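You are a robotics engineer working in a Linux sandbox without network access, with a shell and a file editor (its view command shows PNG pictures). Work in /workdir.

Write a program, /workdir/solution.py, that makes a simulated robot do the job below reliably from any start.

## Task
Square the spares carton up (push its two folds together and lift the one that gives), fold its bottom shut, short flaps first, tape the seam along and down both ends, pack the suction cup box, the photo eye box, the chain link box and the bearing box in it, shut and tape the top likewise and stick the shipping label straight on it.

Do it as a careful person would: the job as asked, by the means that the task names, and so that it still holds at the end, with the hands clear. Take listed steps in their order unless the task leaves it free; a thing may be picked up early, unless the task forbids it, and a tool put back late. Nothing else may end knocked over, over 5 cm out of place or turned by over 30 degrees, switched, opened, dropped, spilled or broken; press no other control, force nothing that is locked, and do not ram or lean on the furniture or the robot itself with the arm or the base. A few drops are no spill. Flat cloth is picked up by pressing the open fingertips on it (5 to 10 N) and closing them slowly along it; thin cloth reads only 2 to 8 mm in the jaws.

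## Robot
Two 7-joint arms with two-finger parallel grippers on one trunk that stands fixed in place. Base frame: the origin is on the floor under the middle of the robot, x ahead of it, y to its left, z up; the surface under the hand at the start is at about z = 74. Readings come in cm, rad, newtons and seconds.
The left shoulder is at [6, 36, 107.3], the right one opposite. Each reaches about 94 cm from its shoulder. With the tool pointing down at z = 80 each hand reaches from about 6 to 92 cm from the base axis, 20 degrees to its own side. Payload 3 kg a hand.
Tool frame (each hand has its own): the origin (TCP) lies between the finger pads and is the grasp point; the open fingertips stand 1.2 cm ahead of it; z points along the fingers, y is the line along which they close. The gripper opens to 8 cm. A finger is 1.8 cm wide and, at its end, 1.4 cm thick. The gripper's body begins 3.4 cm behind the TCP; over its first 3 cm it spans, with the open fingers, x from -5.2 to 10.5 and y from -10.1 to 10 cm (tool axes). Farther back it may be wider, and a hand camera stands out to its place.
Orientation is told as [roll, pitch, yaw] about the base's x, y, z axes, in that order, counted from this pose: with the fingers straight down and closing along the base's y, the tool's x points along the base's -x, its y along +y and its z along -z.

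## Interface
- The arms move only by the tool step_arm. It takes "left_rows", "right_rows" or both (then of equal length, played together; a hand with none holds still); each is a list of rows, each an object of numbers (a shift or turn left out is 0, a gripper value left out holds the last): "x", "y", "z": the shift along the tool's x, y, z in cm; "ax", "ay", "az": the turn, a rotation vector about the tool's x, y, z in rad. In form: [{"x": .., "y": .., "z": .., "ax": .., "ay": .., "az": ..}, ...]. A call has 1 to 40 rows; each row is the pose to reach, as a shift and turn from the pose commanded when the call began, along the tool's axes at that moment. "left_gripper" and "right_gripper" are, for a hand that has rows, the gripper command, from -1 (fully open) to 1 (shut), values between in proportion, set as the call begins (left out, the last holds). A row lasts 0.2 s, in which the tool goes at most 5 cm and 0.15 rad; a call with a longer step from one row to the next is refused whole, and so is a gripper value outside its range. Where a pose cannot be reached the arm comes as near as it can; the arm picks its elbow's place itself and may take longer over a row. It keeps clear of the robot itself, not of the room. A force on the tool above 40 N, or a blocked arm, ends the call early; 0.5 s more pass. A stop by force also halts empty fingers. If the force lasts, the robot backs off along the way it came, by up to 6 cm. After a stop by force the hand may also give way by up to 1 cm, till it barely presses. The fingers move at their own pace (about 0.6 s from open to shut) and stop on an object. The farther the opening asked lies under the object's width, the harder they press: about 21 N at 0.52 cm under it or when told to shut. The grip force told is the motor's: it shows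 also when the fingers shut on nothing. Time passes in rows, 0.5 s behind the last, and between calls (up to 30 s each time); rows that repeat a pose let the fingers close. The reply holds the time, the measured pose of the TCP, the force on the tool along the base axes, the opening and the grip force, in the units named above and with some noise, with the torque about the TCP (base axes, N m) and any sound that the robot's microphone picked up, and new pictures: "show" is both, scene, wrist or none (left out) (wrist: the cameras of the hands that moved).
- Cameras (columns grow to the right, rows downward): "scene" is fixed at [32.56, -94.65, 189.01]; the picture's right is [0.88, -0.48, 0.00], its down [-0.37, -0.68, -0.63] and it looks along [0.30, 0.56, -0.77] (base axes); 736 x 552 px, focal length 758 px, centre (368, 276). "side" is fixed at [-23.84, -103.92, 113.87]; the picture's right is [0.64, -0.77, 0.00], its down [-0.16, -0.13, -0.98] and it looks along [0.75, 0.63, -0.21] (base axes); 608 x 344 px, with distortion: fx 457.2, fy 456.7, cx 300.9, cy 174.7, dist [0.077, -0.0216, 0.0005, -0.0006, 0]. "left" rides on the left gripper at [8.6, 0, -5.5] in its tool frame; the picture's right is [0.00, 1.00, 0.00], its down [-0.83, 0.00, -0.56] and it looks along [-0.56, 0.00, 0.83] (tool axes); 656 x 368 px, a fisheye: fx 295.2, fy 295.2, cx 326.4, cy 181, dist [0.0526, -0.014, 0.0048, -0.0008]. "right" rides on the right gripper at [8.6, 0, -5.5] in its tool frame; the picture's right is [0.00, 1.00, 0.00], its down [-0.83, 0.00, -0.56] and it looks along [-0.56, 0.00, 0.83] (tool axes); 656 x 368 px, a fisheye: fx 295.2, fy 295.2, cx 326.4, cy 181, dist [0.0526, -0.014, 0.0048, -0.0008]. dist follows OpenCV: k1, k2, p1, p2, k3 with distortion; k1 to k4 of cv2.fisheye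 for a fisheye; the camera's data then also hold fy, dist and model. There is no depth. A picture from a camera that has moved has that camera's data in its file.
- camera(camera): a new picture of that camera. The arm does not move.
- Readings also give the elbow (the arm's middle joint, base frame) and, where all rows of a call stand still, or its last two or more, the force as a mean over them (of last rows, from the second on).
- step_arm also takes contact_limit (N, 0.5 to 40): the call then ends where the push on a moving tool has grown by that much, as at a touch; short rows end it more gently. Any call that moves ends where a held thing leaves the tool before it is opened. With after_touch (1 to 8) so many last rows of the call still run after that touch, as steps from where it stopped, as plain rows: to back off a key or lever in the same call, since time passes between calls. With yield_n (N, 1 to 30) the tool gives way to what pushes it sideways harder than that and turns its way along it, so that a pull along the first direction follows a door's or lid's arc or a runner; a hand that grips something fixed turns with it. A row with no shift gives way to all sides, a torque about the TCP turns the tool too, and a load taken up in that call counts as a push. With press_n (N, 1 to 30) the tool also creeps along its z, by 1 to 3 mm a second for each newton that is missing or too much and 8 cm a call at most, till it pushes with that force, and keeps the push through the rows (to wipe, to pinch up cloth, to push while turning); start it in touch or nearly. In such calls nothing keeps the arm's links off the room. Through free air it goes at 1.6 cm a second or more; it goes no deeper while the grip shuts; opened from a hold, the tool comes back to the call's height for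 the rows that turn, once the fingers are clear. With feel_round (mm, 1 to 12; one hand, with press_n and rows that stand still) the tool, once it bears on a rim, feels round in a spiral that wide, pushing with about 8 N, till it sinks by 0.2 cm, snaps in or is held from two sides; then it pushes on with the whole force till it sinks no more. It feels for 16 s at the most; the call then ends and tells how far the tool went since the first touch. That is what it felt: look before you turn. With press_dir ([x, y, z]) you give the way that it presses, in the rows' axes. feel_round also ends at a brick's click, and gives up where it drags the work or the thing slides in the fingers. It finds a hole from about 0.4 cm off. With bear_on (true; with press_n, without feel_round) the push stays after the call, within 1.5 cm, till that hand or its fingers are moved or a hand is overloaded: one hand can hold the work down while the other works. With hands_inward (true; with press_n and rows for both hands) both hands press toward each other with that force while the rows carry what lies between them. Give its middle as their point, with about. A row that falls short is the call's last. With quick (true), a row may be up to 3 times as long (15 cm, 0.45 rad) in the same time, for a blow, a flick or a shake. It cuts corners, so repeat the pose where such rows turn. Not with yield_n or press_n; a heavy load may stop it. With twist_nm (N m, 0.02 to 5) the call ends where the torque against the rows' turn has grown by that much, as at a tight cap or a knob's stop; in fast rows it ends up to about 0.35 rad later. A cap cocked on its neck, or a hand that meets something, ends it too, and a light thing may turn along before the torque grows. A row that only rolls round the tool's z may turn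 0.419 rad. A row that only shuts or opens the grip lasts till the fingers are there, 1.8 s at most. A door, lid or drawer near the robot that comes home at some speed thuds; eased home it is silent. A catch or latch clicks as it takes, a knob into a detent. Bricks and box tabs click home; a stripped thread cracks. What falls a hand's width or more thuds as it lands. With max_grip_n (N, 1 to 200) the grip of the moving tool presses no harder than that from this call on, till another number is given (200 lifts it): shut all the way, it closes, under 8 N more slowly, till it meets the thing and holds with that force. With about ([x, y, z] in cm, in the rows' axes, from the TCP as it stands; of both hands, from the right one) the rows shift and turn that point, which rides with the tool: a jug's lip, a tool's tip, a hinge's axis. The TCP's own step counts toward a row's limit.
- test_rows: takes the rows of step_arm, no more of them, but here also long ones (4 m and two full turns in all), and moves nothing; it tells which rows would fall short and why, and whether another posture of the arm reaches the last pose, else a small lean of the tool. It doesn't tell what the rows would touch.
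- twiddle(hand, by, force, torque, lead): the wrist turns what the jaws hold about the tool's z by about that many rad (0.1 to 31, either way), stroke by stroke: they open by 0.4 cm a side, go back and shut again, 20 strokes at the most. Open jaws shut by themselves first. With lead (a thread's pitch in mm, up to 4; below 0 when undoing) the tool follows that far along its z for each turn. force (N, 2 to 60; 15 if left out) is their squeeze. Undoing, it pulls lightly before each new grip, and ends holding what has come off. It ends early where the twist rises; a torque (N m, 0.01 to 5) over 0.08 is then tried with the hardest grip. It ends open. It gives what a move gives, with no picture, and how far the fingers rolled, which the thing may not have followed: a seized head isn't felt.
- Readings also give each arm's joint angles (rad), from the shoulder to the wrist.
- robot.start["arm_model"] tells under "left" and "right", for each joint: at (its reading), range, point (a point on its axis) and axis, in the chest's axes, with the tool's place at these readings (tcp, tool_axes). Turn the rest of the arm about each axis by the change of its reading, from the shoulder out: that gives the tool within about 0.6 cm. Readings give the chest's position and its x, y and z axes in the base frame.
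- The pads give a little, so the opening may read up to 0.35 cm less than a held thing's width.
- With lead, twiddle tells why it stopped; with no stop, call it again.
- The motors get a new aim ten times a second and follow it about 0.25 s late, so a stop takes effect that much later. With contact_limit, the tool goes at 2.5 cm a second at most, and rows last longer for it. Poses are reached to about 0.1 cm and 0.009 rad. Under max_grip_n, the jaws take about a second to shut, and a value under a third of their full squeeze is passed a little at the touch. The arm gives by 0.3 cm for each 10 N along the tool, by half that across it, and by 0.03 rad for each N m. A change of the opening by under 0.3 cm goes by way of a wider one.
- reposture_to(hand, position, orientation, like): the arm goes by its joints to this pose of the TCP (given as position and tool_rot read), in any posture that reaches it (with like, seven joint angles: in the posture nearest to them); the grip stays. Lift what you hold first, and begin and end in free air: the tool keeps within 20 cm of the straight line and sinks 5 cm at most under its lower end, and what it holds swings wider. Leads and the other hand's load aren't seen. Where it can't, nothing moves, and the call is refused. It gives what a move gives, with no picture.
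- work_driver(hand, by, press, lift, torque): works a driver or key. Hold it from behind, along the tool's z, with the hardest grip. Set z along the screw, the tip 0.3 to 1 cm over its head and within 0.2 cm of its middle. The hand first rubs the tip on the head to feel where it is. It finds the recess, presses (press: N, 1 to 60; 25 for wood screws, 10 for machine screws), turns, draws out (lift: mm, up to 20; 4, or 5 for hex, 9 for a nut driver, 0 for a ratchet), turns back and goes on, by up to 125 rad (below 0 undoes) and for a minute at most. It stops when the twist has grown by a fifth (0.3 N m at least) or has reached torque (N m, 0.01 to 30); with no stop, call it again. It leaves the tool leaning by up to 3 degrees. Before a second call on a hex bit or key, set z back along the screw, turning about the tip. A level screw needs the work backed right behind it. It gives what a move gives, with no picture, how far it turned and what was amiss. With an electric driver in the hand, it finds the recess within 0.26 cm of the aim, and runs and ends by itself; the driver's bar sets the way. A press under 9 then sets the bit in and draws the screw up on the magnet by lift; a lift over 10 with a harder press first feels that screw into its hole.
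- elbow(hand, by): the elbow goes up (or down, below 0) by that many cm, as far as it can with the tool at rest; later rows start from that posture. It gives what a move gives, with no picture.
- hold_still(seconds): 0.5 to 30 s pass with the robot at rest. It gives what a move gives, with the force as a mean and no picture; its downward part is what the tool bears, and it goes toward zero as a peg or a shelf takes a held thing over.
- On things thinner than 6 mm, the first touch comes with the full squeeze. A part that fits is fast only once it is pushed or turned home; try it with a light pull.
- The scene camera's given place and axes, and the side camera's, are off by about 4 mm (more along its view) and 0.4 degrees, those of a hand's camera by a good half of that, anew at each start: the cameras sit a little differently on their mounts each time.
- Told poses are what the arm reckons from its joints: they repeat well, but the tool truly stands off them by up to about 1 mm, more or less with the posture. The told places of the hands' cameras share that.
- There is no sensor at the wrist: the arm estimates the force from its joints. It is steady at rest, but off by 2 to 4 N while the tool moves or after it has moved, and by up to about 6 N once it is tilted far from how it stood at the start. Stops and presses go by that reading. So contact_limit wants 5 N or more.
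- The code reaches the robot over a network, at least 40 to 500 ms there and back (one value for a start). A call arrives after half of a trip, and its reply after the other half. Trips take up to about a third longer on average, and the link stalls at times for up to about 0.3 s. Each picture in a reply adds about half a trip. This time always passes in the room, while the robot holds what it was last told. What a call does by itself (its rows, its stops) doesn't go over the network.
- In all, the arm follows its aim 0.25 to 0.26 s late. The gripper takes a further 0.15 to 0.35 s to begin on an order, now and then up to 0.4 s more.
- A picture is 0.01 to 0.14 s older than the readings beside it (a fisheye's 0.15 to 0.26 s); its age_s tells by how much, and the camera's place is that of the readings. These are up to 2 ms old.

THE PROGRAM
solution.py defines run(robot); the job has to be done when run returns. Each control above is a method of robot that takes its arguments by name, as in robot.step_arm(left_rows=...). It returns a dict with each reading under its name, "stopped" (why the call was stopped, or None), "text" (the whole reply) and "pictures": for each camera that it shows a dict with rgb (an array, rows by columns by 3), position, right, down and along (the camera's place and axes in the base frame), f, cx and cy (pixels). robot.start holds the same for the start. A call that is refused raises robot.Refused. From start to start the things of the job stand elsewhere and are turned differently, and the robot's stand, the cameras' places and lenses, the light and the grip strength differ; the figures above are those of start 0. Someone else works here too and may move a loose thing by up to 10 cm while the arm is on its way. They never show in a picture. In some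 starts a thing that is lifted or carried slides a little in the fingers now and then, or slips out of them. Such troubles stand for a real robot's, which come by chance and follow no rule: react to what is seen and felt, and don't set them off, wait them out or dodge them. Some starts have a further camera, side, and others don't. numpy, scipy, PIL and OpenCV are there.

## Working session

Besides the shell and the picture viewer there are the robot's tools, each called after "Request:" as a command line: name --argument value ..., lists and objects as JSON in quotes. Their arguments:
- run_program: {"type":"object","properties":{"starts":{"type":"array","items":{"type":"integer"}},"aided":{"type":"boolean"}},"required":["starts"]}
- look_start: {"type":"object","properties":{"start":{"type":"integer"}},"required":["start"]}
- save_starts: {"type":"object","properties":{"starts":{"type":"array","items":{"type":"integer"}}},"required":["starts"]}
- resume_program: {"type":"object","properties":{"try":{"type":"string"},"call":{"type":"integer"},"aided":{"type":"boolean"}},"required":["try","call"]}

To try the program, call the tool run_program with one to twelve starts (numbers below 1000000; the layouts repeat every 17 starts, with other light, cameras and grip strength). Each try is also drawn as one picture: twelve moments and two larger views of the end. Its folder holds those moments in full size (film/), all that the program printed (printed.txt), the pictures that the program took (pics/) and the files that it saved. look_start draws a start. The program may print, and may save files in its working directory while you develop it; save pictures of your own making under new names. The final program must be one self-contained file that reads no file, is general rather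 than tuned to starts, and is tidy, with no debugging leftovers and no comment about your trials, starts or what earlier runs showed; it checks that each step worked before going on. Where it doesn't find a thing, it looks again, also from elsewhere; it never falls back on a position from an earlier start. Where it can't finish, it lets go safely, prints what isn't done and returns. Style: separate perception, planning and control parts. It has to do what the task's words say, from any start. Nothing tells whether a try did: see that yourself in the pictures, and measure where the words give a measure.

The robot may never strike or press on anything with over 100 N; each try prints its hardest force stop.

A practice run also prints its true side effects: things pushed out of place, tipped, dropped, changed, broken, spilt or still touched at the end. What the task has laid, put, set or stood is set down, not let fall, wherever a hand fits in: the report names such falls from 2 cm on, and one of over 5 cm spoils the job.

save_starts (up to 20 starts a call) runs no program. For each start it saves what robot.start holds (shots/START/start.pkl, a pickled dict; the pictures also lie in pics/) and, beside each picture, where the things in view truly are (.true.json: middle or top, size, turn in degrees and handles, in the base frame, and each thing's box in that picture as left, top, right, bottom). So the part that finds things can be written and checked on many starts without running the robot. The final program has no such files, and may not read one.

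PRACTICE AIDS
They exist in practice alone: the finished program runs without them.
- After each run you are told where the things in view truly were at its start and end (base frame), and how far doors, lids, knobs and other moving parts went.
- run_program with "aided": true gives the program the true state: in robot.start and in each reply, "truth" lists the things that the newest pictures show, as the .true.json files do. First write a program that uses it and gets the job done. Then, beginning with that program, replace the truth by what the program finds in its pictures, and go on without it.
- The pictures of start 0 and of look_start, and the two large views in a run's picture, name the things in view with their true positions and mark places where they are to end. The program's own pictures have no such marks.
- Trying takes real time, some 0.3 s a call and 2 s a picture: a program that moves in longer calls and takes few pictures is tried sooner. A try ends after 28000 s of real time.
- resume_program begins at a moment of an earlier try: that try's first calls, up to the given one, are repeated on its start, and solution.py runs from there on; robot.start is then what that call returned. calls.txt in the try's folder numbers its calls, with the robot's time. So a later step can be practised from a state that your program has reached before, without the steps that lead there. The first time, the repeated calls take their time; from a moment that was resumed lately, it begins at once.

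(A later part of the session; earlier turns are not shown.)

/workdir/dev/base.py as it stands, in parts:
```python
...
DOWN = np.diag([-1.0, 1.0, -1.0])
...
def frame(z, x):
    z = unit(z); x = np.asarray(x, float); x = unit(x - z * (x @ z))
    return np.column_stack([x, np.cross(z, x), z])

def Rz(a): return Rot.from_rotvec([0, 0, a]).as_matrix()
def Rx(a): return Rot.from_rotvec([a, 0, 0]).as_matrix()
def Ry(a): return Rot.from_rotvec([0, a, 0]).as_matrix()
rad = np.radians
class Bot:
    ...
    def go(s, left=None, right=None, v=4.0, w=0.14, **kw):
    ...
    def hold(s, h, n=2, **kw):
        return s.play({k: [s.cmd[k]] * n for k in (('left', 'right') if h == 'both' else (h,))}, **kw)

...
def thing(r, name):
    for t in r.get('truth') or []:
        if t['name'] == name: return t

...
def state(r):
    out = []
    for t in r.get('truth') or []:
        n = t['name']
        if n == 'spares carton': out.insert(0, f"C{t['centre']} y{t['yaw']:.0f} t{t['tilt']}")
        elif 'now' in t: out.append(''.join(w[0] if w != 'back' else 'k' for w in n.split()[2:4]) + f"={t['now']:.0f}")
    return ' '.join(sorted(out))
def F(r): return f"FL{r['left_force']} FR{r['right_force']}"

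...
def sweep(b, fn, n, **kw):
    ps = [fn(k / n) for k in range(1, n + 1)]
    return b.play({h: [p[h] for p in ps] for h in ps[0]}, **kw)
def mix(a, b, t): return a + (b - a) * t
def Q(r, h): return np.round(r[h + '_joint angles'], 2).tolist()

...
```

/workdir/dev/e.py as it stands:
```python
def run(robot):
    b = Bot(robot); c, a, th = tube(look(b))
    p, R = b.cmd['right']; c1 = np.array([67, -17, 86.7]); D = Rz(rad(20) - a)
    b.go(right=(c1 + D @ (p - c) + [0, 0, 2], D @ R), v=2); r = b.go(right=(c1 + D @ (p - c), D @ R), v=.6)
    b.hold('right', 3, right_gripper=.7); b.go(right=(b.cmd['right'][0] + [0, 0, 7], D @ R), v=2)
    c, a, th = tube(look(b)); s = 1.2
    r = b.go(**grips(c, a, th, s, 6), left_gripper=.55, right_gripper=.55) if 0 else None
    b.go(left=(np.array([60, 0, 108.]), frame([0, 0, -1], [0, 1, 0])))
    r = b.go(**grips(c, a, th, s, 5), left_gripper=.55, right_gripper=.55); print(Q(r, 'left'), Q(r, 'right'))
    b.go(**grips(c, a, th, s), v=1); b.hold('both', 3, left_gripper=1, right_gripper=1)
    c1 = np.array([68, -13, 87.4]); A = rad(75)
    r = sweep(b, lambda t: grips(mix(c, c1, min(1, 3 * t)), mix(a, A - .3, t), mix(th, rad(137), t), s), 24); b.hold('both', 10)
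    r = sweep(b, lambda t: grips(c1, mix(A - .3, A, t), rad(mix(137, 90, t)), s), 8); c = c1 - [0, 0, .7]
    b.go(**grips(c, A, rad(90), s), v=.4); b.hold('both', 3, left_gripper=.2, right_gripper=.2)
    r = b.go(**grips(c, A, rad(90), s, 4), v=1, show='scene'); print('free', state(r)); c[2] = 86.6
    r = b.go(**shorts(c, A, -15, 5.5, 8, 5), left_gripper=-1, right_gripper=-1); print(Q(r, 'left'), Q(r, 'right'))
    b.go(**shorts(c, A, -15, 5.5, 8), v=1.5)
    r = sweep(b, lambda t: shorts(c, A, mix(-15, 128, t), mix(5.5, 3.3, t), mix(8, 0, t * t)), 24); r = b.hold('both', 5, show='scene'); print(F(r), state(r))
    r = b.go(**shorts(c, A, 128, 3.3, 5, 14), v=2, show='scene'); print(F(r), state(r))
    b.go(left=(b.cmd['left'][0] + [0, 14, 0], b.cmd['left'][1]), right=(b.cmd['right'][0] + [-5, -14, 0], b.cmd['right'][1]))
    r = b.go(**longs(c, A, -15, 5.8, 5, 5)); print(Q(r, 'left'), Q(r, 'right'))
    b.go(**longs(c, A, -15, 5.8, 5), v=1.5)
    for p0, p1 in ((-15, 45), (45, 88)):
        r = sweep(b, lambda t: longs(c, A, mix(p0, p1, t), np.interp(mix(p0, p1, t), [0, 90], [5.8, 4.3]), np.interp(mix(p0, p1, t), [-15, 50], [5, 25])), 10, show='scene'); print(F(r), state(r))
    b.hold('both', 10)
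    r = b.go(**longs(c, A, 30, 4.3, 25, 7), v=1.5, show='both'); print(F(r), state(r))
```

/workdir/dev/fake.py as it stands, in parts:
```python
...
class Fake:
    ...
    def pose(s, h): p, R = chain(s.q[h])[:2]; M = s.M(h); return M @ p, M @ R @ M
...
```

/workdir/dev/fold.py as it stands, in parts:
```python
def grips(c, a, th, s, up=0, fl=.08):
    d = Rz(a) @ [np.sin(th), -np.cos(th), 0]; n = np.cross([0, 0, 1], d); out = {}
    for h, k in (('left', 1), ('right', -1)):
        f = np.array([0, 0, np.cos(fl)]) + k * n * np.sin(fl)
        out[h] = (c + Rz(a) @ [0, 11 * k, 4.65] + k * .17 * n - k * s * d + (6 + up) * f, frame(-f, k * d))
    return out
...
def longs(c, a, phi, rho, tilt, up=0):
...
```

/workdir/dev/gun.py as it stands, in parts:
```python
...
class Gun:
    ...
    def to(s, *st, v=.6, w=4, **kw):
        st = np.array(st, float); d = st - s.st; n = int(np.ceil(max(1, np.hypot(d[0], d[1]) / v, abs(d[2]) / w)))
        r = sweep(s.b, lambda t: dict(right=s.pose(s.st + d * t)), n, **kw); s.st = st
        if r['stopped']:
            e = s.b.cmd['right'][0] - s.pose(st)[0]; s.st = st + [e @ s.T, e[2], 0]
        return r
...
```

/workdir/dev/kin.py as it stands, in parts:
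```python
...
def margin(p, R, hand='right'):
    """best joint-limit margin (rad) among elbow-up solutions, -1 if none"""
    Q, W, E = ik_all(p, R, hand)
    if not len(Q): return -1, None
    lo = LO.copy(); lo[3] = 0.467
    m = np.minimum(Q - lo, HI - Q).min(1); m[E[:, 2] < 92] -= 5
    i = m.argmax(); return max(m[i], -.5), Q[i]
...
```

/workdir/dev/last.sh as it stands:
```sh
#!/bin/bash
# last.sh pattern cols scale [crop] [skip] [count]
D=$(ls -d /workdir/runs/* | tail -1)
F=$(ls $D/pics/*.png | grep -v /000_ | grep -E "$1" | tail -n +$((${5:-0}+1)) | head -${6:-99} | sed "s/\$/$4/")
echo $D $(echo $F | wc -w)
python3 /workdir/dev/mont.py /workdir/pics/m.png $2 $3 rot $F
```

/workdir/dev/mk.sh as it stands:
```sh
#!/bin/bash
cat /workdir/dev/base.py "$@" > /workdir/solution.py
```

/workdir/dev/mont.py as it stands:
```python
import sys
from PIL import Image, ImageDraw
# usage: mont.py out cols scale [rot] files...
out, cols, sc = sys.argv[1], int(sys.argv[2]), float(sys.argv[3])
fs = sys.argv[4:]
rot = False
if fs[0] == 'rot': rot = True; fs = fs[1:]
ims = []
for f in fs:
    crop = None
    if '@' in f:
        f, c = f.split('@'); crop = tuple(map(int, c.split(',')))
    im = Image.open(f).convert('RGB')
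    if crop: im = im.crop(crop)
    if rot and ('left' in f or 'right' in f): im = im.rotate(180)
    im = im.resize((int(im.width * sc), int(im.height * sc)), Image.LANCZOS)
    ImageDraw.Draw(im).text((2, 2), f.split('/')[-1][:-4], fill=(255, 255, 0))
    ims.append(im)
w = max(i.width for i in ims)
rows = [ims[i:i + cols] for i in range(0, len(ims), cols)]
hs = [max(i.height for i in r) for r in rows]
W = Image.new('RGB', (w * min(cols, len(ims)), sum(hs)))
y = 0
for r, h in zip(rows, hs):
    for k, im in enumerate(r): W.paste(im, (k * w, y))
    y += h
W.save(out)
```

```bash
cd /workdir && tail -12 runs/021_start11/calls.txt | tr '\n' ';'; python3 - <<'E'
s=open('/workdir/dev/e.py').read()
i=s.index("    r = sweep(b, lambda t: grips(c1, mix(A - .3")
s="""def run(robot):
    b = Bot(robot); c0 = np.array([68, -13, 87.4]); c1 = np.array([65, -14, 87.4]); A = rad(60); s = 1.2
"""+s[i:].replace("grips(c1, mix(A - .3, A, t)","grips(mix(c0, c1, t), mix(rad(75) - .3, A, t)").replace("5.5, 8","5.5, 4").replace("mix(8, 0, t * t)","mix(4, 0, t * t)")
open('/workdir/dev/e.py','w').write(s)
E
dev/mk.sh dev/fold.py dev/e.py
```

```text
32 116.9 s step_arm;33 121.0 s step_arm;34 122.8 s step_arm;35 124.4 s step_arm;36 129.8 s step_arm;37 132.4 s step_arm;38 135.2 s step_arm;39 136.2 s step_arm;40 137.8 s step_arm;41 139.4 s step_arm;42 141.2 s step_arm;43 142.0 s step_arm;
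```

Request:
resume_program --try "021_start11" --call 37 --aided true

```text
start 11: the program ran to its end; ended at 158 s after 15 calls; force stops 1, the hardest at 53 N; side effects: spares carton back bottom is still touched; spares carton front bottom is still touched; picture: runs/022_start11/film.png
truly, at the start (base frame, cm): spares carton middle [65.8, -13.3, 74.2], turned -81.0 degrees; suction cup box middle [63.2, 10.0, 75.8], turned 8.0 degrees; spares carton inside top [61.4, -14.0, 81.8], turned -81.0 degrees; photo eye box middle [76.2, 8.7, 75.5], turned 68.0 degrees; chain link box middle [61.4, 20.9, 75.3], turned 42.0 degrees; bearing box middle [90.1, -10.8, 75.7], turned 54.0 degrees; shipping label middle [88.7, 12.9, 81.5], turned -115.0 degrees; spares carton back bottom flap middle [59.4, -29.5, 75.1], turned to 0.0 degrees (shut 90.0, open 0.0); spares carton right bottom flap middle [60.3, -32.9, 74.4], turned to -0.0 degrees (shut 90.0, open 0.0); spares carton back wall middle [68.1, -28.1, 75.1], turned to 178.0 degrees (shut 90.0, open 0.0); spares carton right wall middle [68.7, -31.5, 74.4], turned to 2.0 degrees (shut 90.0, open 0.0); spares carton front bottom flap middle [57.0, -14.6, 74.2], turned to 0.0 degrees (shut 90.0, open 0.0); spares carton back top flap middle [76.9, -26.7, 75.1], turned to 0.0 degrees (shut 90.0, open 0.0); spares carton right top flap middle [77.1, -30.2, 74.4], turned to -0.0 degrees (shut 90.0, open 0.0); spares carton left bottom flap middle [56.9, -11.1, 74.8], turned to 0.0 degrees (shut 90.0, open 0.0); spares carton left wall middle [65.2, -9.8, 74.8], turned to 2.0 degrees (shut 90.0, open 0.0)
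truly, at the end (base frame, cm): spares carton middle [61.8, -20.3, 86.7], turned -29.0 degrees; suction cup box middle [63.2, 10.0, 75.8], turned 8.0 degrees; spares carton inside top [65.5, -13.6, 91.1], turned -29.0 degrees; photo eye box middle [76.2, 8.7, 75.5], turned 68.0 degrees; chain link box middle [61.4, 20.9, 75.3], turned 42.0 degrees; bearing box middle [90.1, -10.8, 75.7], turned 54.0 degrees; shipping label middle [88.7, 12.9, 81.5], turned -115.0 degrees; spares carton front bottom flap middle [62.0, -19.9, 95.5], turned to 6.8 degrees (shut 90.0, open 0.0); spares carton back bottom flap middle [69.1, -7.2, 95.5], turned to 6.6 degrees (shut 90.0, open 0.0); spares carton back wall middle [69.3, -6.9, 86.7], turned to 90.0 degrees (shut 90.0, open 0.0); spares carton right bottom flap middle [72.2, -17.3, 92.8], turned to 67.8 degrees (shut 90.0, open 0.0); spares carton left bottom flap middle [58.9, -9.8, 92.8], turned to 66.9 degrees (shut 90.0, open 0.0); spares carton right wall middle [75.3, -19.0, 86.7], turned to 90.0 degrees (shut 90.0, open 0.0); spares carton left wall middle [55.8, -8.1, 86.7], turned to 90.0 degrees (shut 90.0, open 0.0); spares carton front top flap middle [61.7, -20.3, 77.8], turned to -1.1 degrees (shut 90.0, open 0.0); spares carton back top flap middle [69.2, -7.0, 77.8], turned to 1.7 degrees (shut 90.0, open 0.0)
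truly, parts that move: spares carton back bottom flap turns from 90 (shut) to 0 (open) degrees: 0 at the start, -1.8 to 6.6 on the way, 6.6 at the end; spares carton right bottom flap turns from 90 (shut) to 0 (open) degrees: -0 at the start, -5.1 to 124.9 on the way, 67.8 at the end; spares carton back wall turns from 90 (shut) to 0 (open) degrees: 178 at the start, 45 to 178 on the way, 90 at the end; spares carton right wall turns from 90 (shut) to 0 (open) degrees: 2 at the start, 2 to 135 on the way, 90 at the end; spares carton front bottom flap turns from 90 (shut) to 0 (open) degrees: 0 at the start, -1.5 to 6.8 on the way, 6.8 at the end; spares carton back top flap turns from 90 (shut) to 0 (open) degrees: 0 at the start, -0.2 to 1.7 on the way, 1.7 at the end; spares carton right top flap turns from 90 (shut) to 0 (open) degrees: -0 at the start, -0 to 0.7 on the way, 0.7 at the end; spares carton left bottom flap turns from 90 (shut) to 0 (open) degrees: 0 at the start, -4.7 to 123.2 on the way, 66.9 at the end
free C[61.1, -20.7, 86.6] y-32 t90 fb=0 kb=-0 kw=89 lb=-1 lt=-1 lw=91 rb=-1 rt=1 rw=91
[0.41, 0.14, 0.3, 2.05, -0.07, 0.89, -1.34] [-0.02, 0.74, 0.23, 1.11, -0.12, 1.37, -0.87]
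FL[4.7, -2.5, 5.3] FR[-5.1, 3.0, 3.0] C[61.0, -20.5, 86.6] y-33 t90 fb=-2 kb=-1 kw=90 lb=123 lt=-1 lw=90 rb=125 rt=1 rw=90
FL[1.2, 1.3, -2.1] FR[0.6, -0.2, -0.5] C[61.3, -20.7, 86.6] y-32 t90 fb=-2 kb=-1 kw=88 lb=67 lt=-1 lw=92 rb=68 rt=1 rw=92
[0.4, 0.78, 0.25, 1.02, -0.1, 1.35, -1.48] [-0.1, 0.03, 0.32, 2.15, 0.07, 0.9, -0.88]
158.1 STOPPED stopped in row 9 (right hand): the force on the tool passed its limit at 53 N (the readings are from after the
C[61.8, -20.3, 86.7] y-29 t90 fb=7 ft=-1 kb=7 kt=2 kw=90 lb=67 lw=90 rb=68 rw=90
```

```bash
cd /workdir; dev/last.sh 'scene' 4 0.8 "@0,50,600,500" 1 12
```

```text
/workdir/runs/022_start11 4
```

View /workdir/pics/m.png

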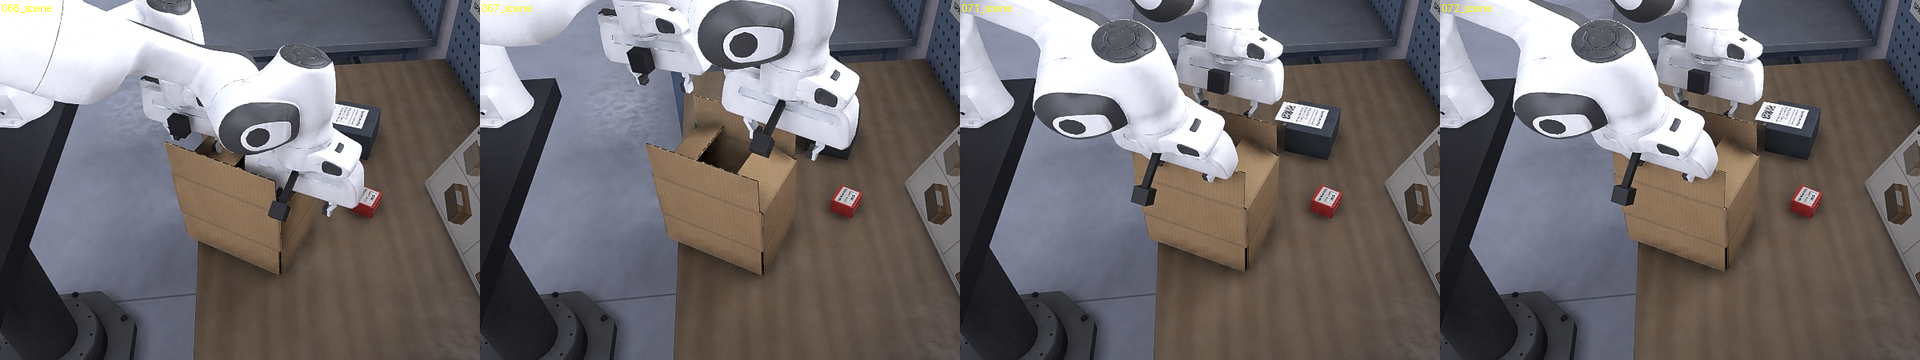

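```bash
cd /workdir
tail -9 runs/022_start11/calls.txt | tr '\n' ';'; cat > dev/e.py <<'E'
def run(robot):
    b = Bot(robot); c = np.array([65.3, -14.1, 86.6]); A = rad(58); C = Rz(A)
    RR = C @ frame([0, 0, -1], [-1, 0, 0]); mid = lambda up: (c + C @ [-3.5, 0, 4.82 + 1.2 + up], RR)
    L = lambda h, phi, up=0: {h: longs(c, A, phi, np.interp(phi, [0, 90], [5.8, 4.3]), np.interp(phi, [-15, 50], [8, 20]), up)[h]}
    b.go(left=(b.cmd['left'][0] + [0, 14, 0], b.cmd['left'][1]))
    r = b.go(**L('left', -15, 5), right=mid(10))
    r = b.go(**L('left', -15), right=mid(-.3), v=1, show='both'); print(F(r), state(r))
    r = sweep(b, lambda t: L('left', mix(-15, 35, t)), 8, show='scene'); print(F(r), state(r))
    r = b.go(right=mid(9), v=1.5); b.go(**L('right', -15, 4))
    r = sweep(b, lambda t: dict(L('left', mix(35, 88, t)), **L('right', -15, 4 - 4 * t)), 8, show='scene'); print(F(r), state(r))
    r = sweep(b, lambda t: L('right', mix(-15, 88, t)), 14, show='scene'); print(F(r), state(r))
    r = b.go(**L('left', 93), **L('right', 93)); r = b.hold('both', 10, show='scene'); print(F(r), state(r))
    r = b.go(**longs(c, A, 30, 4.3, 20, 7), v=1.5, show='both'); print(F(r), state(r))
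    r = b.go(right=(np.array([80, -55, 100.]), Ry(rad(-25)) @ DOWN), show='wrist'); print(thing(r, 'red tape gun'))
E
dev/mk.sh dev/fold.py dev/e.py
```

```text
44 147.1 s step_arm;45 148.8 s step_arm;46 150.9 s step_arm;47 152.5 s step_arm;48 154.4 s step_arm;49 155.9 s step_arm;50 158.1 s step_arm;51 158.3 s camera;52 158.4 s camera;
```

Request:
resume_program --try "022_start11" --call 46 --aided true

```text
start 11: the program ran to its end; ended at 177 s after 12 calls; force stops 0; side effects: none; picture: runs/023_start11/film.png
truly, at the start (base frame, cm): spares carton middle [65.8, -13.3, 74.2], turned -81.0 degrees; suction cup box middle [63.2, 10.0, 75.8], turned 8.0 degrees; spares carton inside top [61.4, -14.0, 81.8], turned -81.0 degrees; photo eye box middle [76.2, 8.7, 75.5], turned 68.0 degrees; chain link box middle [61.4, 20.9, 75.3], turned 42.0 degrees; bearing box middle [90.1, -10.8, 75.7], turned 54.0 degrees; shipping label middle [88.7, 12.9, 81.5], turned -115.0 degrees; spares carton back bottom flap middle [59.4, -29.5, 75.1], turned to 0.0 degrees (shut 90.0, open 0.0); spares carton right bottom flap middle [60.3, -32.9, 74.4], turned to -0.0 degrees (shut 90.0, open 0.0); spares carton back wall middle [68.1, -28.1, 75.1], turned to 178.0 degrees (shut 90.0, open 0.0); spares carton right wall middle [68.7, -31.5, 74.4], turned to 2.0 degrees (shut 90.0, open 0.0); spares carton front bottom flap middle [57.0, -14.6, 74.2], turned to 0.0 degrees (shut 90.0, open 0.0); spares carton back top flap middle [76.9, -26.7, 75.1], turned to 0.0 degrees (shut 90.0, open 0.0); spares carton right top flap middle [77.1, -30.2, 74.4], turned to -0.0 degrees (shut 90.0, open 0.0); spares carton left bottom flap middle [56.9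, -11.1, 74.8], turned to 0.0 degrees (shut 90.0, open 0.0); spares carton left wall middle [65.2, -9.8, 74.8], turned to 2.0 degrees (shut 90.0, open 0.0)
truly, at the end (base frame, cm): spares carton middle [58.4, -25.0, 86.6], turned -32.0 degrees; suction cup box middle [63.2, 10.0, 75.8], turned 8.0 degrees; spares carton inside top [62.5, -18.5, 91.1], turned -32.0 degrees; photo eye box middle [76.2, 8.7, 75.5], turned 68.0 degrees; chain link box middle [61.4, 20.9, 75.3], turned 42.0 degrees; bearing box middle [90.1, -10.8, 75.7], turned 54.0 degrees; shipping label middle [88.7, 12.9, 81.5], turned -115.0 degrees; spares carton back bottom flap middle [67.0, -12.3, 95.5], turned to 0.8 degrees (shut 90.0, open 0.0); spares carton back wall middle [67.1, -12.3, 86.6], turned to 92.3 degrees (shut 90.0, open 0.0); spares carton left bottom flap middle [56.2, -14.7, 92.9], turned to 65.4 degrees (shut 90.0, open 0.0); spares carton right bottom flap middle [69.3, -22.6, 92.8], turned to 67.7 degrees (shut 90.0, open 0.0); spares carton front bottom flap middle [58.5, -24.9, 95.5], turned to 1.3 degrees (shut 90.0, open 0.0); spares carton left wall middle [53.3, -12.7, 86.6], turned to 87.7 degrees (shut 90.0, open 0.0); red tape gun middle [86.3, -56.2, 76.9], turned 4.0 degrees; spares carton back top flap middle [67.1, -12.3, 77.8], turned to 0.5 degrees (shut 90.0, open 0.0); spares carton left top flap middle [53.2, -12.7, 78.2], turned to -1.2 degrees (shut 90.0, open 0.0)
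truly, parts that move: spares carton back bottom flap turns from 90 (shut) to 0 (open) degrees: 0 at the start, -1.5 to 7.1 on the way, 0.8 at the end; spares carton right bottom flap turns from 90 (shut) to 0 (open) degrees: -0 at the start, -5.1 to 123.6 on the way, 67.7 at the end; spares carton back wall turns from 90 (shut) to 0 (open) degrees: 178 at the start, 45 to 178 on the way, 92.3 at the end; spares carton right wall turns from 90 (shut) to 0 (open) degrees: 2 at the start, 2 to 135 on the way, 87.7 at the end; spares carton front bottom flap turns from 90 (shut) to 0 (open) degrees: 0 at the start, -1.5 to 3.1 on the way, 1.3 at the end; spares carton back top flap turns from 90 (shut) to 0 (open) degrees: 0 at the start, -0.4 to 0.8 on the way, 0.5 at the end; spares carton right top flap turns from 90 (shut) to 0 (open) degrees: -0 at the start, -0 to 0.7 on the way, 0.7 at the end; spares carton left bottom flap turns from 90 (shut) to 0 (open) degrees: 0 at the start, -4.7 to 120.1 on the way, 65.4 at the end
FL[-0.1, 0.4, 0.2] FR[-0.2, 1.4, 1.2] C[61.2, -20.8, 86.6] y-31 t90 fb=-1 ft=0 kb=-1 kw=89 lb=92 lw=91 rb=92 rt=1 rw=91
FL[2.1, 5.7, 1.1] FR[-2.3, 0.5, 1.6] C[60.1, -22.3, 86.5] y-32 t86 fb=-1 ft=6 kb=7 kt=1 kw=89 lb=96 lw=91 rb=97 rw=91
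FL[0.0, 3.3, 8.1] FR[-0.3, 0.0, -1.8] C[58.4, -25.1, 86.6] y-32 t90 fb=-1 ft=2 kb=1 kt=-0 kw=92 lb=65 lw=88 rb=68 rw=88
FL[1.4, 1.4, 5.8] FR[-1.9, 0.6, 16.9] C[58.5, -25.0, 86.6] y-32 t90 fb=2 ft=0 kb=1 kt=1 kw=92 lb=78 lw=88 rb=79 rw=88
FL[2.0, 1.3, 8.1] FR[-0.9, 0.6, 19.0] C[58.4, -25.0, 86.6] y-32 t90 fb=3 ft=1 kb=1 kt=0 kw=92 lb=80 lw=88 rb=80 rw=88
FL[2.4, 0.3, -2.0] FR[-0.9, -0.1, -2.1] C[58.4, -25.0, 86.6] y-32 t90 fb=1 ft=1 kb=1 kt=0 kw=92 lb=65 lw=88 rb=68 rw=88
{'name': 'red tape gun', 'centre': [86.3, -56.2, 76.9], 'size': [30.7, 12.5, 5.8], 'yaw': 4.0, 'tilt': 0, 'foot_top_z': [74.0, 79.8], 'handles': [[77.1, -58.5, 76.9]]}
```

```bash
cd /workdir; dev/last.sh 'scene' 4 0.8 "@0,50,600,500" 1 12
```

```text
/workdir/runs/023_start11 6
```

View /workdir/pics/m.png

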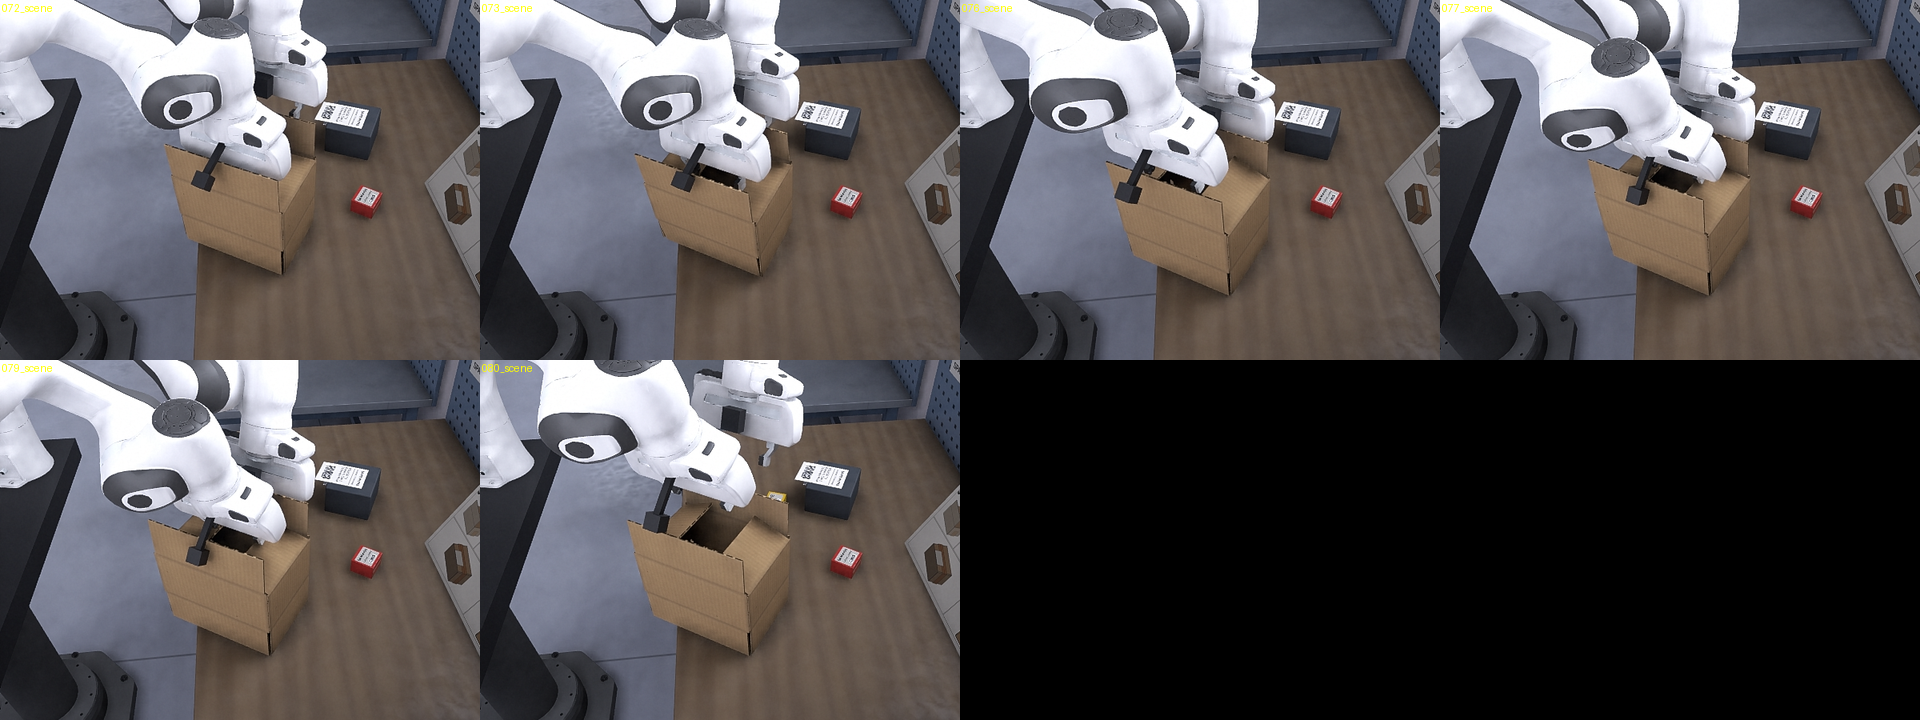

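```bash
cd /workdir && D=runs/023_start11/pics; ls $D/*.png | tr '\n' ' '; python3 dev/mont.py pics/m.png 2 1.3 $D/072_left.png $D/072_right.png $D/072_scene.png@50,60,706,428 $D/073_scene.png@50,60,706,428
```

```text
runs/023_start11/pics/069_scene.png runs/023_start11/pics/072_left.png runs/023_start11/pics/072_right.png runs/023_start11/pics/072_scene.png runs/023_start11/pics/073_scene.png runs/023_start11/pics/076_scene.png runs/023_start11/pics/077_scene.png runs/023_start11/pics/079_scene.png runs/023_start11/pics/080_left.png runs/023_start11/pics/080_right.png runs/023_start11/pics/080_scene.png runs/023_start11/pics/081_right.png 
```

View /workdir/pics/m.png

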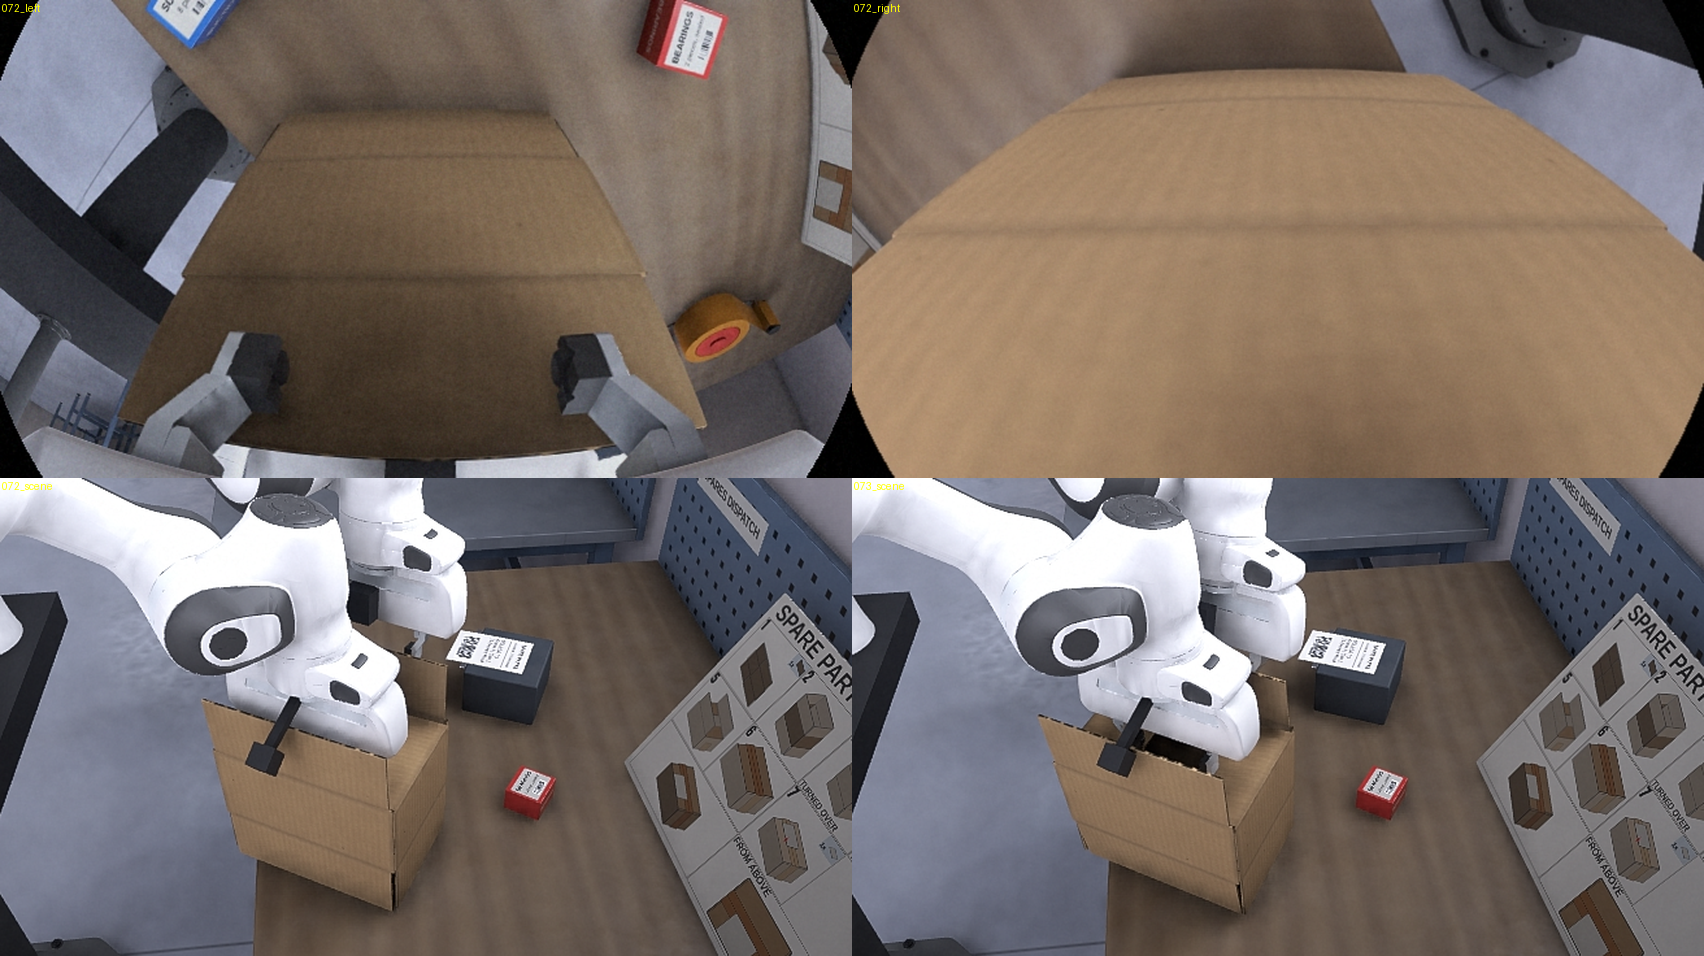

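```bash
cd /workdir
cat >> dev/fold.py <<'E'
def edge(c, a, h, phi, dl=0, up=0):
    k = 1 if h == 'left' else -1; C = Rz(a); tilt = np.interp(phi, [0, 50], [12, 30]); phi = rad(phi)
    R = Ry(rad(k * tilt)) @ frame([0, 0, -1], [k, 0, 0])
    u = np.array([-k * np.sin(phi), 0, np.cos(phi)]); n = np.array([k * np.cos(phi), 0, np.sin(phi)])
    s = np.interp(phi, rad([35, 80]), [0, 1])
    p = np.array([7.67 * k, 4 * k, 5.07]) + (7.5 - dl - .9 * s) * u + (.17 + s * .9 * abs(R[:, 0] @ n)) * n - (1.2 + up) * R[:, 2]
    return {h: (c + C @ p, C @ R)}
E
cat > dev/e.py <<'E'
def run(robot):
    b = Bot(robot); c = np.array([65.3, -14.1, 86.6]); A = rad(58); C = Rz(A)
    RR = C @ frame([0, 0, -1], [-1, 0, 0]); mid = lambda up: (c + C @ [-4.7, 0, 4.82 + 1.2 + up], RR)
    b.go(left=(b.cmd['left'][0] + [0, 14, 0], b.cmd['left'][1]), left_gripper=.5)
    r = b.go(**edge(c, A, 'left', -1, 0, 3), right=mid(10))
    r = b.go(**edge(c, A, 'left', -1, 0, .5), right=mid(-.3), v=1)
    def fold(h):
        r = b.go(**edge(c, A, h, -1, .4), v=.2); print(F(r))
        for p0, p1 in ((-1, 20), (20, 45), (45, 90)):
            r = sweep(b, lambda t: edge(c, A, h, mix(p0, p1, t), .4), 8, show='scene'); print(F(r), state(r))
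    fold('left')
    r = b.go(right=mid(10), v=1.5); b.go(**edge(c, A, 'right', -1, 0, 1), right_gripper=.5)
    fold('right')
    RL = C @ Rx(rad(-20)) @ frame([0, 0, -1], [0, 1, 0]); hold = lambda up: (c + C @ [0, 3, 5.25 + 1.45 + up], RL)
    b.go(**edge(c, A, 'left', 20, 0, 3), v=1.5)
    r = b.go(**edge(c, A, 'right', 20, 0, 3), v=1.5, show='scene'); print(F(r), state(r))
    b.go(right=(np.array([70, -50, 100.]), Ry(rad(-25)) @ DOWN))
    b.go(left=hold(8), left_gripper=-1)
    r = b.go(left=hold(0), v=.6, show='both'); print(F(r), state(r), Q(r, 'left'))
E
dev/mk.sh dev/fold.py dev/e.py
```

```text
(no output)
```

Request:
resume_program --try "022_start11" --call 46 --aided true

```text
start 11: the program ran to its end; ended at 190 s after 18 calls; force stops 0; side effects: spares carton back bottom is still touched; spares carton front bottom is still touched; picture: runs/024_start11/film.png
truly, at the start (base frame, cm): spares carton middle [65.8, -13.3, 74.2], turned -81.0 degrees; suction cup box middle [63.2, 10.0, 75.8], turned 8.0 degrees; spares carton inside top [61.4, -14.0, 81.8], turned -81.0 degrees; photo eye box middle [76.2, 8.7, 75.5], turned 68.0 degrees; chain link box middle [61.4, 20.9, 75.3], turned 42.0 degrees; bearing box middle [90.1, -10.8, 75.7], turned 54.0 degrees; shipping label middle [88.7, 12.9, 81.5], turned -115.0 degrees; spares carton back bottom flap middle [59.4, -29.5, 75.1], turned to 0.0 degrees (shut 90.0, open 0.0); spares carton right bottom flap middle [60.3, -32.9, 74.4], turned to -0.0 degrees (shut 90.0, open 0.0); spares carton back wall middle [68.1, -28.1, 75.1], turned to 178.0 degrees (shut 90.0, open 0.0); spares carton right wall middle [68.7, -31.5, 74.4], turned to 2.0 degrees (shut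 90.0, open 0.0); spares carton front bottom flap middle [57.0, -14.6, 74.2], turned to 0.0 degrees (shut 90.0, open 0.0); spares carton back top flap middle [76.9, -26.7, 75.1], turned to 0.0 degrees (shut 90.0, open 0.0); spares carton right top flap middle [77.1, -30.2, 74.4], turned to -0.0 degrees (shut 90.0, open 0.0); spares carton left bottom flap middle [56.9, -11.1, 74.8], turned to 0.0 degrees (shut 90.0, open 0.0); spares carton left wall middle [65.2, -9.8, 74.8], turned to 2.0 degrees (shut 90.0, open 0.0)
truly, at the end (base frame, cm): spares carton middle [61.0, -21.0, 86.6], turned -31.0 degrees; suction cup box middle [63.2, 10.0, 75.8], turned 8.0 degrees; spares carton inside top [64.9, -14.5, 91.1], turned -31.0 degrees; photo eye box middle [76.2, 8.7, 75.5], turned 68.0 degrees; chain link box middle [61.4, 20.9, 75.3], turned 42.0 degrees; bearing box middle [90.1, -10.8, 75.7], turned 54.0 degrees; shipping label middle [88.7, 12.9, 81.5], turned -115.0 degrees; spares carton back bottom flap middle [67.0, -11.1, 92.5], turned to 77.5 degrees (shut 90.0, open 0.0); spares carton left bottom flap middle [58.6, -10.7, 91.4], turned to 89.1 degrees (shut 90.0, open 0.0); spares carton front bottom flap middle [62.9, -17.8, 92.3], turned to 80.4 degrees (shut 90.0, open 0.0); spares carton right bottom flap middle [71.3, -18.3, 91.4], turned to 89.1 degrees (shut 90.0, open 0.0); spares carton back wall middle [68.9, -7.9, 86.6], turned to 90.1 degrees (shut 90.0, open 0.0); spares carton left wall middle [55.4, -8.7, 86.6], turned to 89.9 degrees (shut 90.0, open 0.0); spares carton right wall middle [74.5, -20.2, 86.6], turned to 89.9 degrees (shut 90.0, open 0.0); spares carton left top flap middle [55.3, -8.6, 78.1], turned to -1.2 degrees (shut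 90.0, open 0.0); spares carton front top flap middle [61.0, -21.0, 77.8], turned to 1.4 degrees (shut 90.0, open 0.0)
truly, parts that move: spares carton back bottom flap turns from 90 (shut) to 0 (open) degrees: 0 at the start, -1.4 to 88.4 on the way, 77.5 at the end; spares carton right bottom flap turns from 90 (shut) to 0 (open) degrees: -0 at the start, -0 to 92.4 on the way, 89.1 at the end; spares carton back wall turns from 90 (shut) to 0 (open) degrees: 178 at the start, 88 to 178 on the way, 90.1 at the end; spares carton right wall turns from 90 (shut) to 0 (open) degrees: 2 at the start, 2 to 92 on the way, 89.9 at the end; spares carton front bottom flap turns from 90 (shut) to 0 (open) degrees: 0 at the start, -1.5 to 87.3 on the way, 80.4 at the end; spares carton back top flap turns from 90 (shut) to 0 (open) degrees: 0 at the start, 0 to 2.5 on the way, 0.8 at the end; spares carton right top flap turns from 90 (shut) to 0 (open) degrees: -0 at the start, -0 to 0.7 on the way, 0.7 at the end; spares carton left bottom flap turns from 90 (shut) to 0 (open) degrees: 0 at the start, 0 to 92 on the way, 89.1 at the end
FL[-1.5, 4.0, 7.9] FR[0.8, 0.7, 0.7]
FL[2.0, 5.3, 8.9] FR[-1.1, -2.0, 0.3] C[61.2, -20.9, 86.6] y-31 t90 fb=-1 ft=1 kb=16 kw=89 lb=92 lt=-1 lw=91 rb=92 rt=1 rw=91
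FL[2.6, 0.0, 8.5] FR[0.9, 1.0, 0.6] C[61.2, -20.8, 86.6] y-31 t90 fb=-1 ft=1 kb=42 kw=89 lb=91 lt=-1 lw=91 rb=92 rt=1 rw=91
FL[-0.1, 0.3, 6.2] FR[1.1, 1.8, 0.5] C[61.2, -20.8, 86.6] y-31 t90 fb=-1 ft=0 kb=88 kt=1 kw=89 lb=92 lt=-1 lw=91 rb=92 rw=91
FL[1.4, -0.3, 1.7] FR[-2.3, 0.5, 6.1]
FL[0.9, 2.1, 2.1] FR[-3.2, -0.1, 9.4] C[61.4, -20.7, 86.6] y-31 t90 fb=18 ft=-0 kb=88 kt=2 kw=88 lb=90 lt=-1 lw=92 rb=90 rw=92
FL[1.9, 1.5, 2.5] FR[-0.6, 1.1, 7.7] C[61.4, -20.8, 86.6] y-31 t90 fb=43 ft=1 kb=88 kt=1 kw=88 lb=90 lt=-1 lw=92 rb=90 rw=92
FL[0.8, 1.0, 2.7] FR[-1.3, 1.0, 4.1] C[61.3, -20.9, 86.6] y-31 t90 fb=87 kb=88 kt=1 kw=88 lb=90 lt=-1 lw=92 rb=90 rt=1 rw=92
FL[1.1, 1.2, -2.2] FR[-0.5, -0.7, -3.6] C[61.0, -21.1, 86.6] y-31 t90 fb=47 ft=1 kb=50 kt=1 kw=90 lb=87 lw=90 rb=87 rt=1 rw=90
FL[1.6, 0.7, 12.8] FR[1.4, 0.0, -0.7] C[61.0, -21.0, 86.6] y-31 t90 fb=80 ft=1 kb=78 kw=90 lb=89 lt=-1 lw=90 rb=89 rw=90 [0.8, 0.6, -0.1, 1.67, 0.01, 0.52, 0.16]
```

```bash
cd /workdir; dev/last.sh 'scene' 4 0.7 "@0,50,600,500" 1 12; tail -3 $(ls -d runs/* | tail -1)/calls.txt
```

```text
/workdir/runs/024_start11 8
62 183.6 s step_arm
63 186.8 s step_arm
64 190.2 s step_arm
```

View /workdir/pics/m.png

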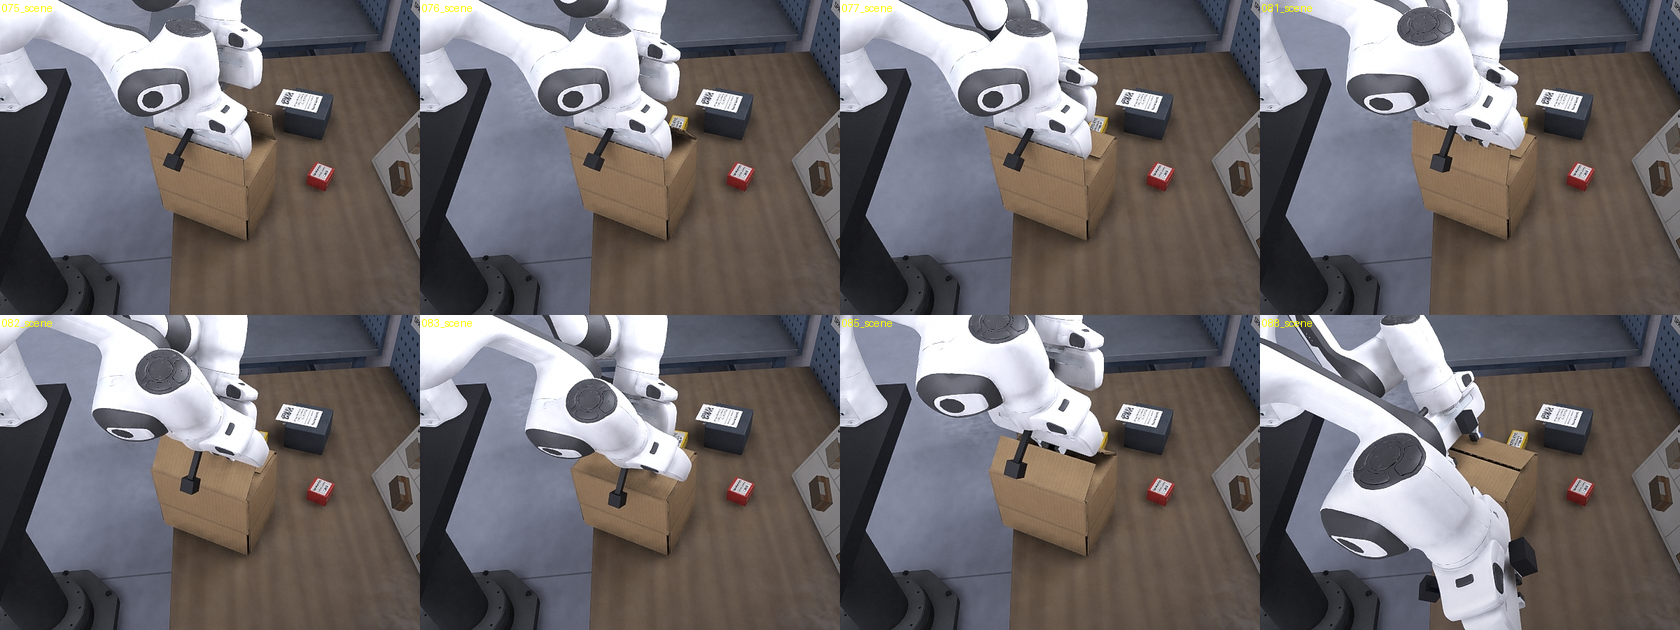

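```bash
cd /workdir
cd dev; cat > t1.py <<'E'
from base import *
from fake import *
import kin
exec(open('fold.py').read()); exec(open('gun.py').read())
np.set_printoptions(precision=2, suppress=True, linewidth=160)
f=Fake(ql=[0.8, 0.6, -0.1, 1.67, 0.01, 0.52, 0.16],verbose=3); b=Bot(f)
G = Rz(rad(4)); c = np.array([86.3, -56.2, 76.9]); A=rad(59); T=Rz(A)@[0,1,0]
b.go(right=(c + G @ pg, G @ RG))
b.go(right=(c + G @ pg+[0,0,20], G @ RG))
g=Gun(b,T,[-16,-4.5,0]); g.o=np.array([64.95,-14.45,91.85]); b.go(right=g.pose(g.st))
for st in ((-12.6,-4.5,0),(-12.6,1.2,0),(-4,1.2,0),(11,1.2,10),(12.6,0,30),(12.6,0,50),(12.6,-5,50),(12.6,-5,30)):
    g.to(*st,v=2); print(st, kin.margin(*g.pose(g.st)))
E
python3 t1.py
```

```text
  [<module>:8] d28 r m0.55(q6) w60.8 dq0.15 [-0.6  1.   0.4  1.6  0.3 -0.  -0.9]
  [<module>:9] d41 r m0.59(q6) w59.7 dq0.10 [-0.6  0.6  0.3  1.7  0.3  0.2 -0.7]
  [<module>:10] d27 r m0.56(q7) w62.3 dq0.16 [-0.1  0.5  0.2  1.6  1.   0.8  1.5]
  [<module>:12] d24 r m0.58(q7) w60.0 dq0.07 [-0.1  0.4  0.2  1.7  1.   0.7  1.5]
(-12.6, -4.5, 0) (np.float64(0.6904522613065329), array([ 0.96,  0.75, -1.22,  1.67,  1.71,  1.29,  1.39]))
  [<module>:12] d24 r m0.48(q7) w59.8 dq0.04 [-0.1  0.3  0.2  1.7  1.   0.8  1.6]
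(-12.6, 1.2, 0) (np.float64(0.5753768844221114), array([ 1.04,  0.91, -1.48,  1.62,  1.84,  1.5 ,  1.5 ]))
  [<module>:12] d18 r m0.49(q7) w58.6 dq0.06 [-0.1  0.1  0.3  1.9  1.1  0.7  1.5]
(-4, 1.2, 0) (np.float64(0.6329145728643222), array([ 1.39,  0.65, -1.54,  1.9 ,  1.65,  1.26,  1.44]))
  [<module>:12] d5 r m0.55(q7) w52.0 dq0.07 [ 0.1 -0.3  0.4  2.4  1.4  0.4  1.4]
(11, 1.2, 10) (np.float64(0.6684146533427975), array([-0.77, -0.65,  1.09,  2.37,  1.67,  0.85,  1.39]))
  [<module>:12] d6 r m0.60(q4) w41.4 dq0.28 [ 0.1 -0.3  0.7  2.4  2.2  0.   0.6]
(12.6, 0, 30) (np.float64(0.6310285223491845), array([ 1.38, -0.37, -0.86,  2.41, -2.14,  0.06, -1.92]))
  [<module>:12] d6 r m0.32(q5) w41.5 dq0.20 [-0.4 -0.9  1.4  2.5  2.5  0.2  0.5]
(12.6, 0, 50) (np.float64(0.482541123943085), array([-0.45, -1.14,  1.42,  2.55,  2.38,  0.35,  0.87]))
  [<module>:12] d11 r m0.26(q5) w37.6 dq0.09 [-0.5 -1.2  1.5  2.6  2.6  0.4  0.7]
(12.6, -5, 50) (np.float64(0.4129552378243879), array([-1.64,  0.31,  2.42,  2.62, -2.45,  0.57, -1.66]))
  [<module>:12] d7 r m0.35(q5) w37.2 dq0.09 [-0.6 -0.8  1.3  2.5  2.2  0.5  1. ]
(12.6, -5, 30) (np.float64(0.5673610953967638), array([-1.37,  0.53,  1.92,  2.47, -2.29,  0.27, -1.92]))
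```

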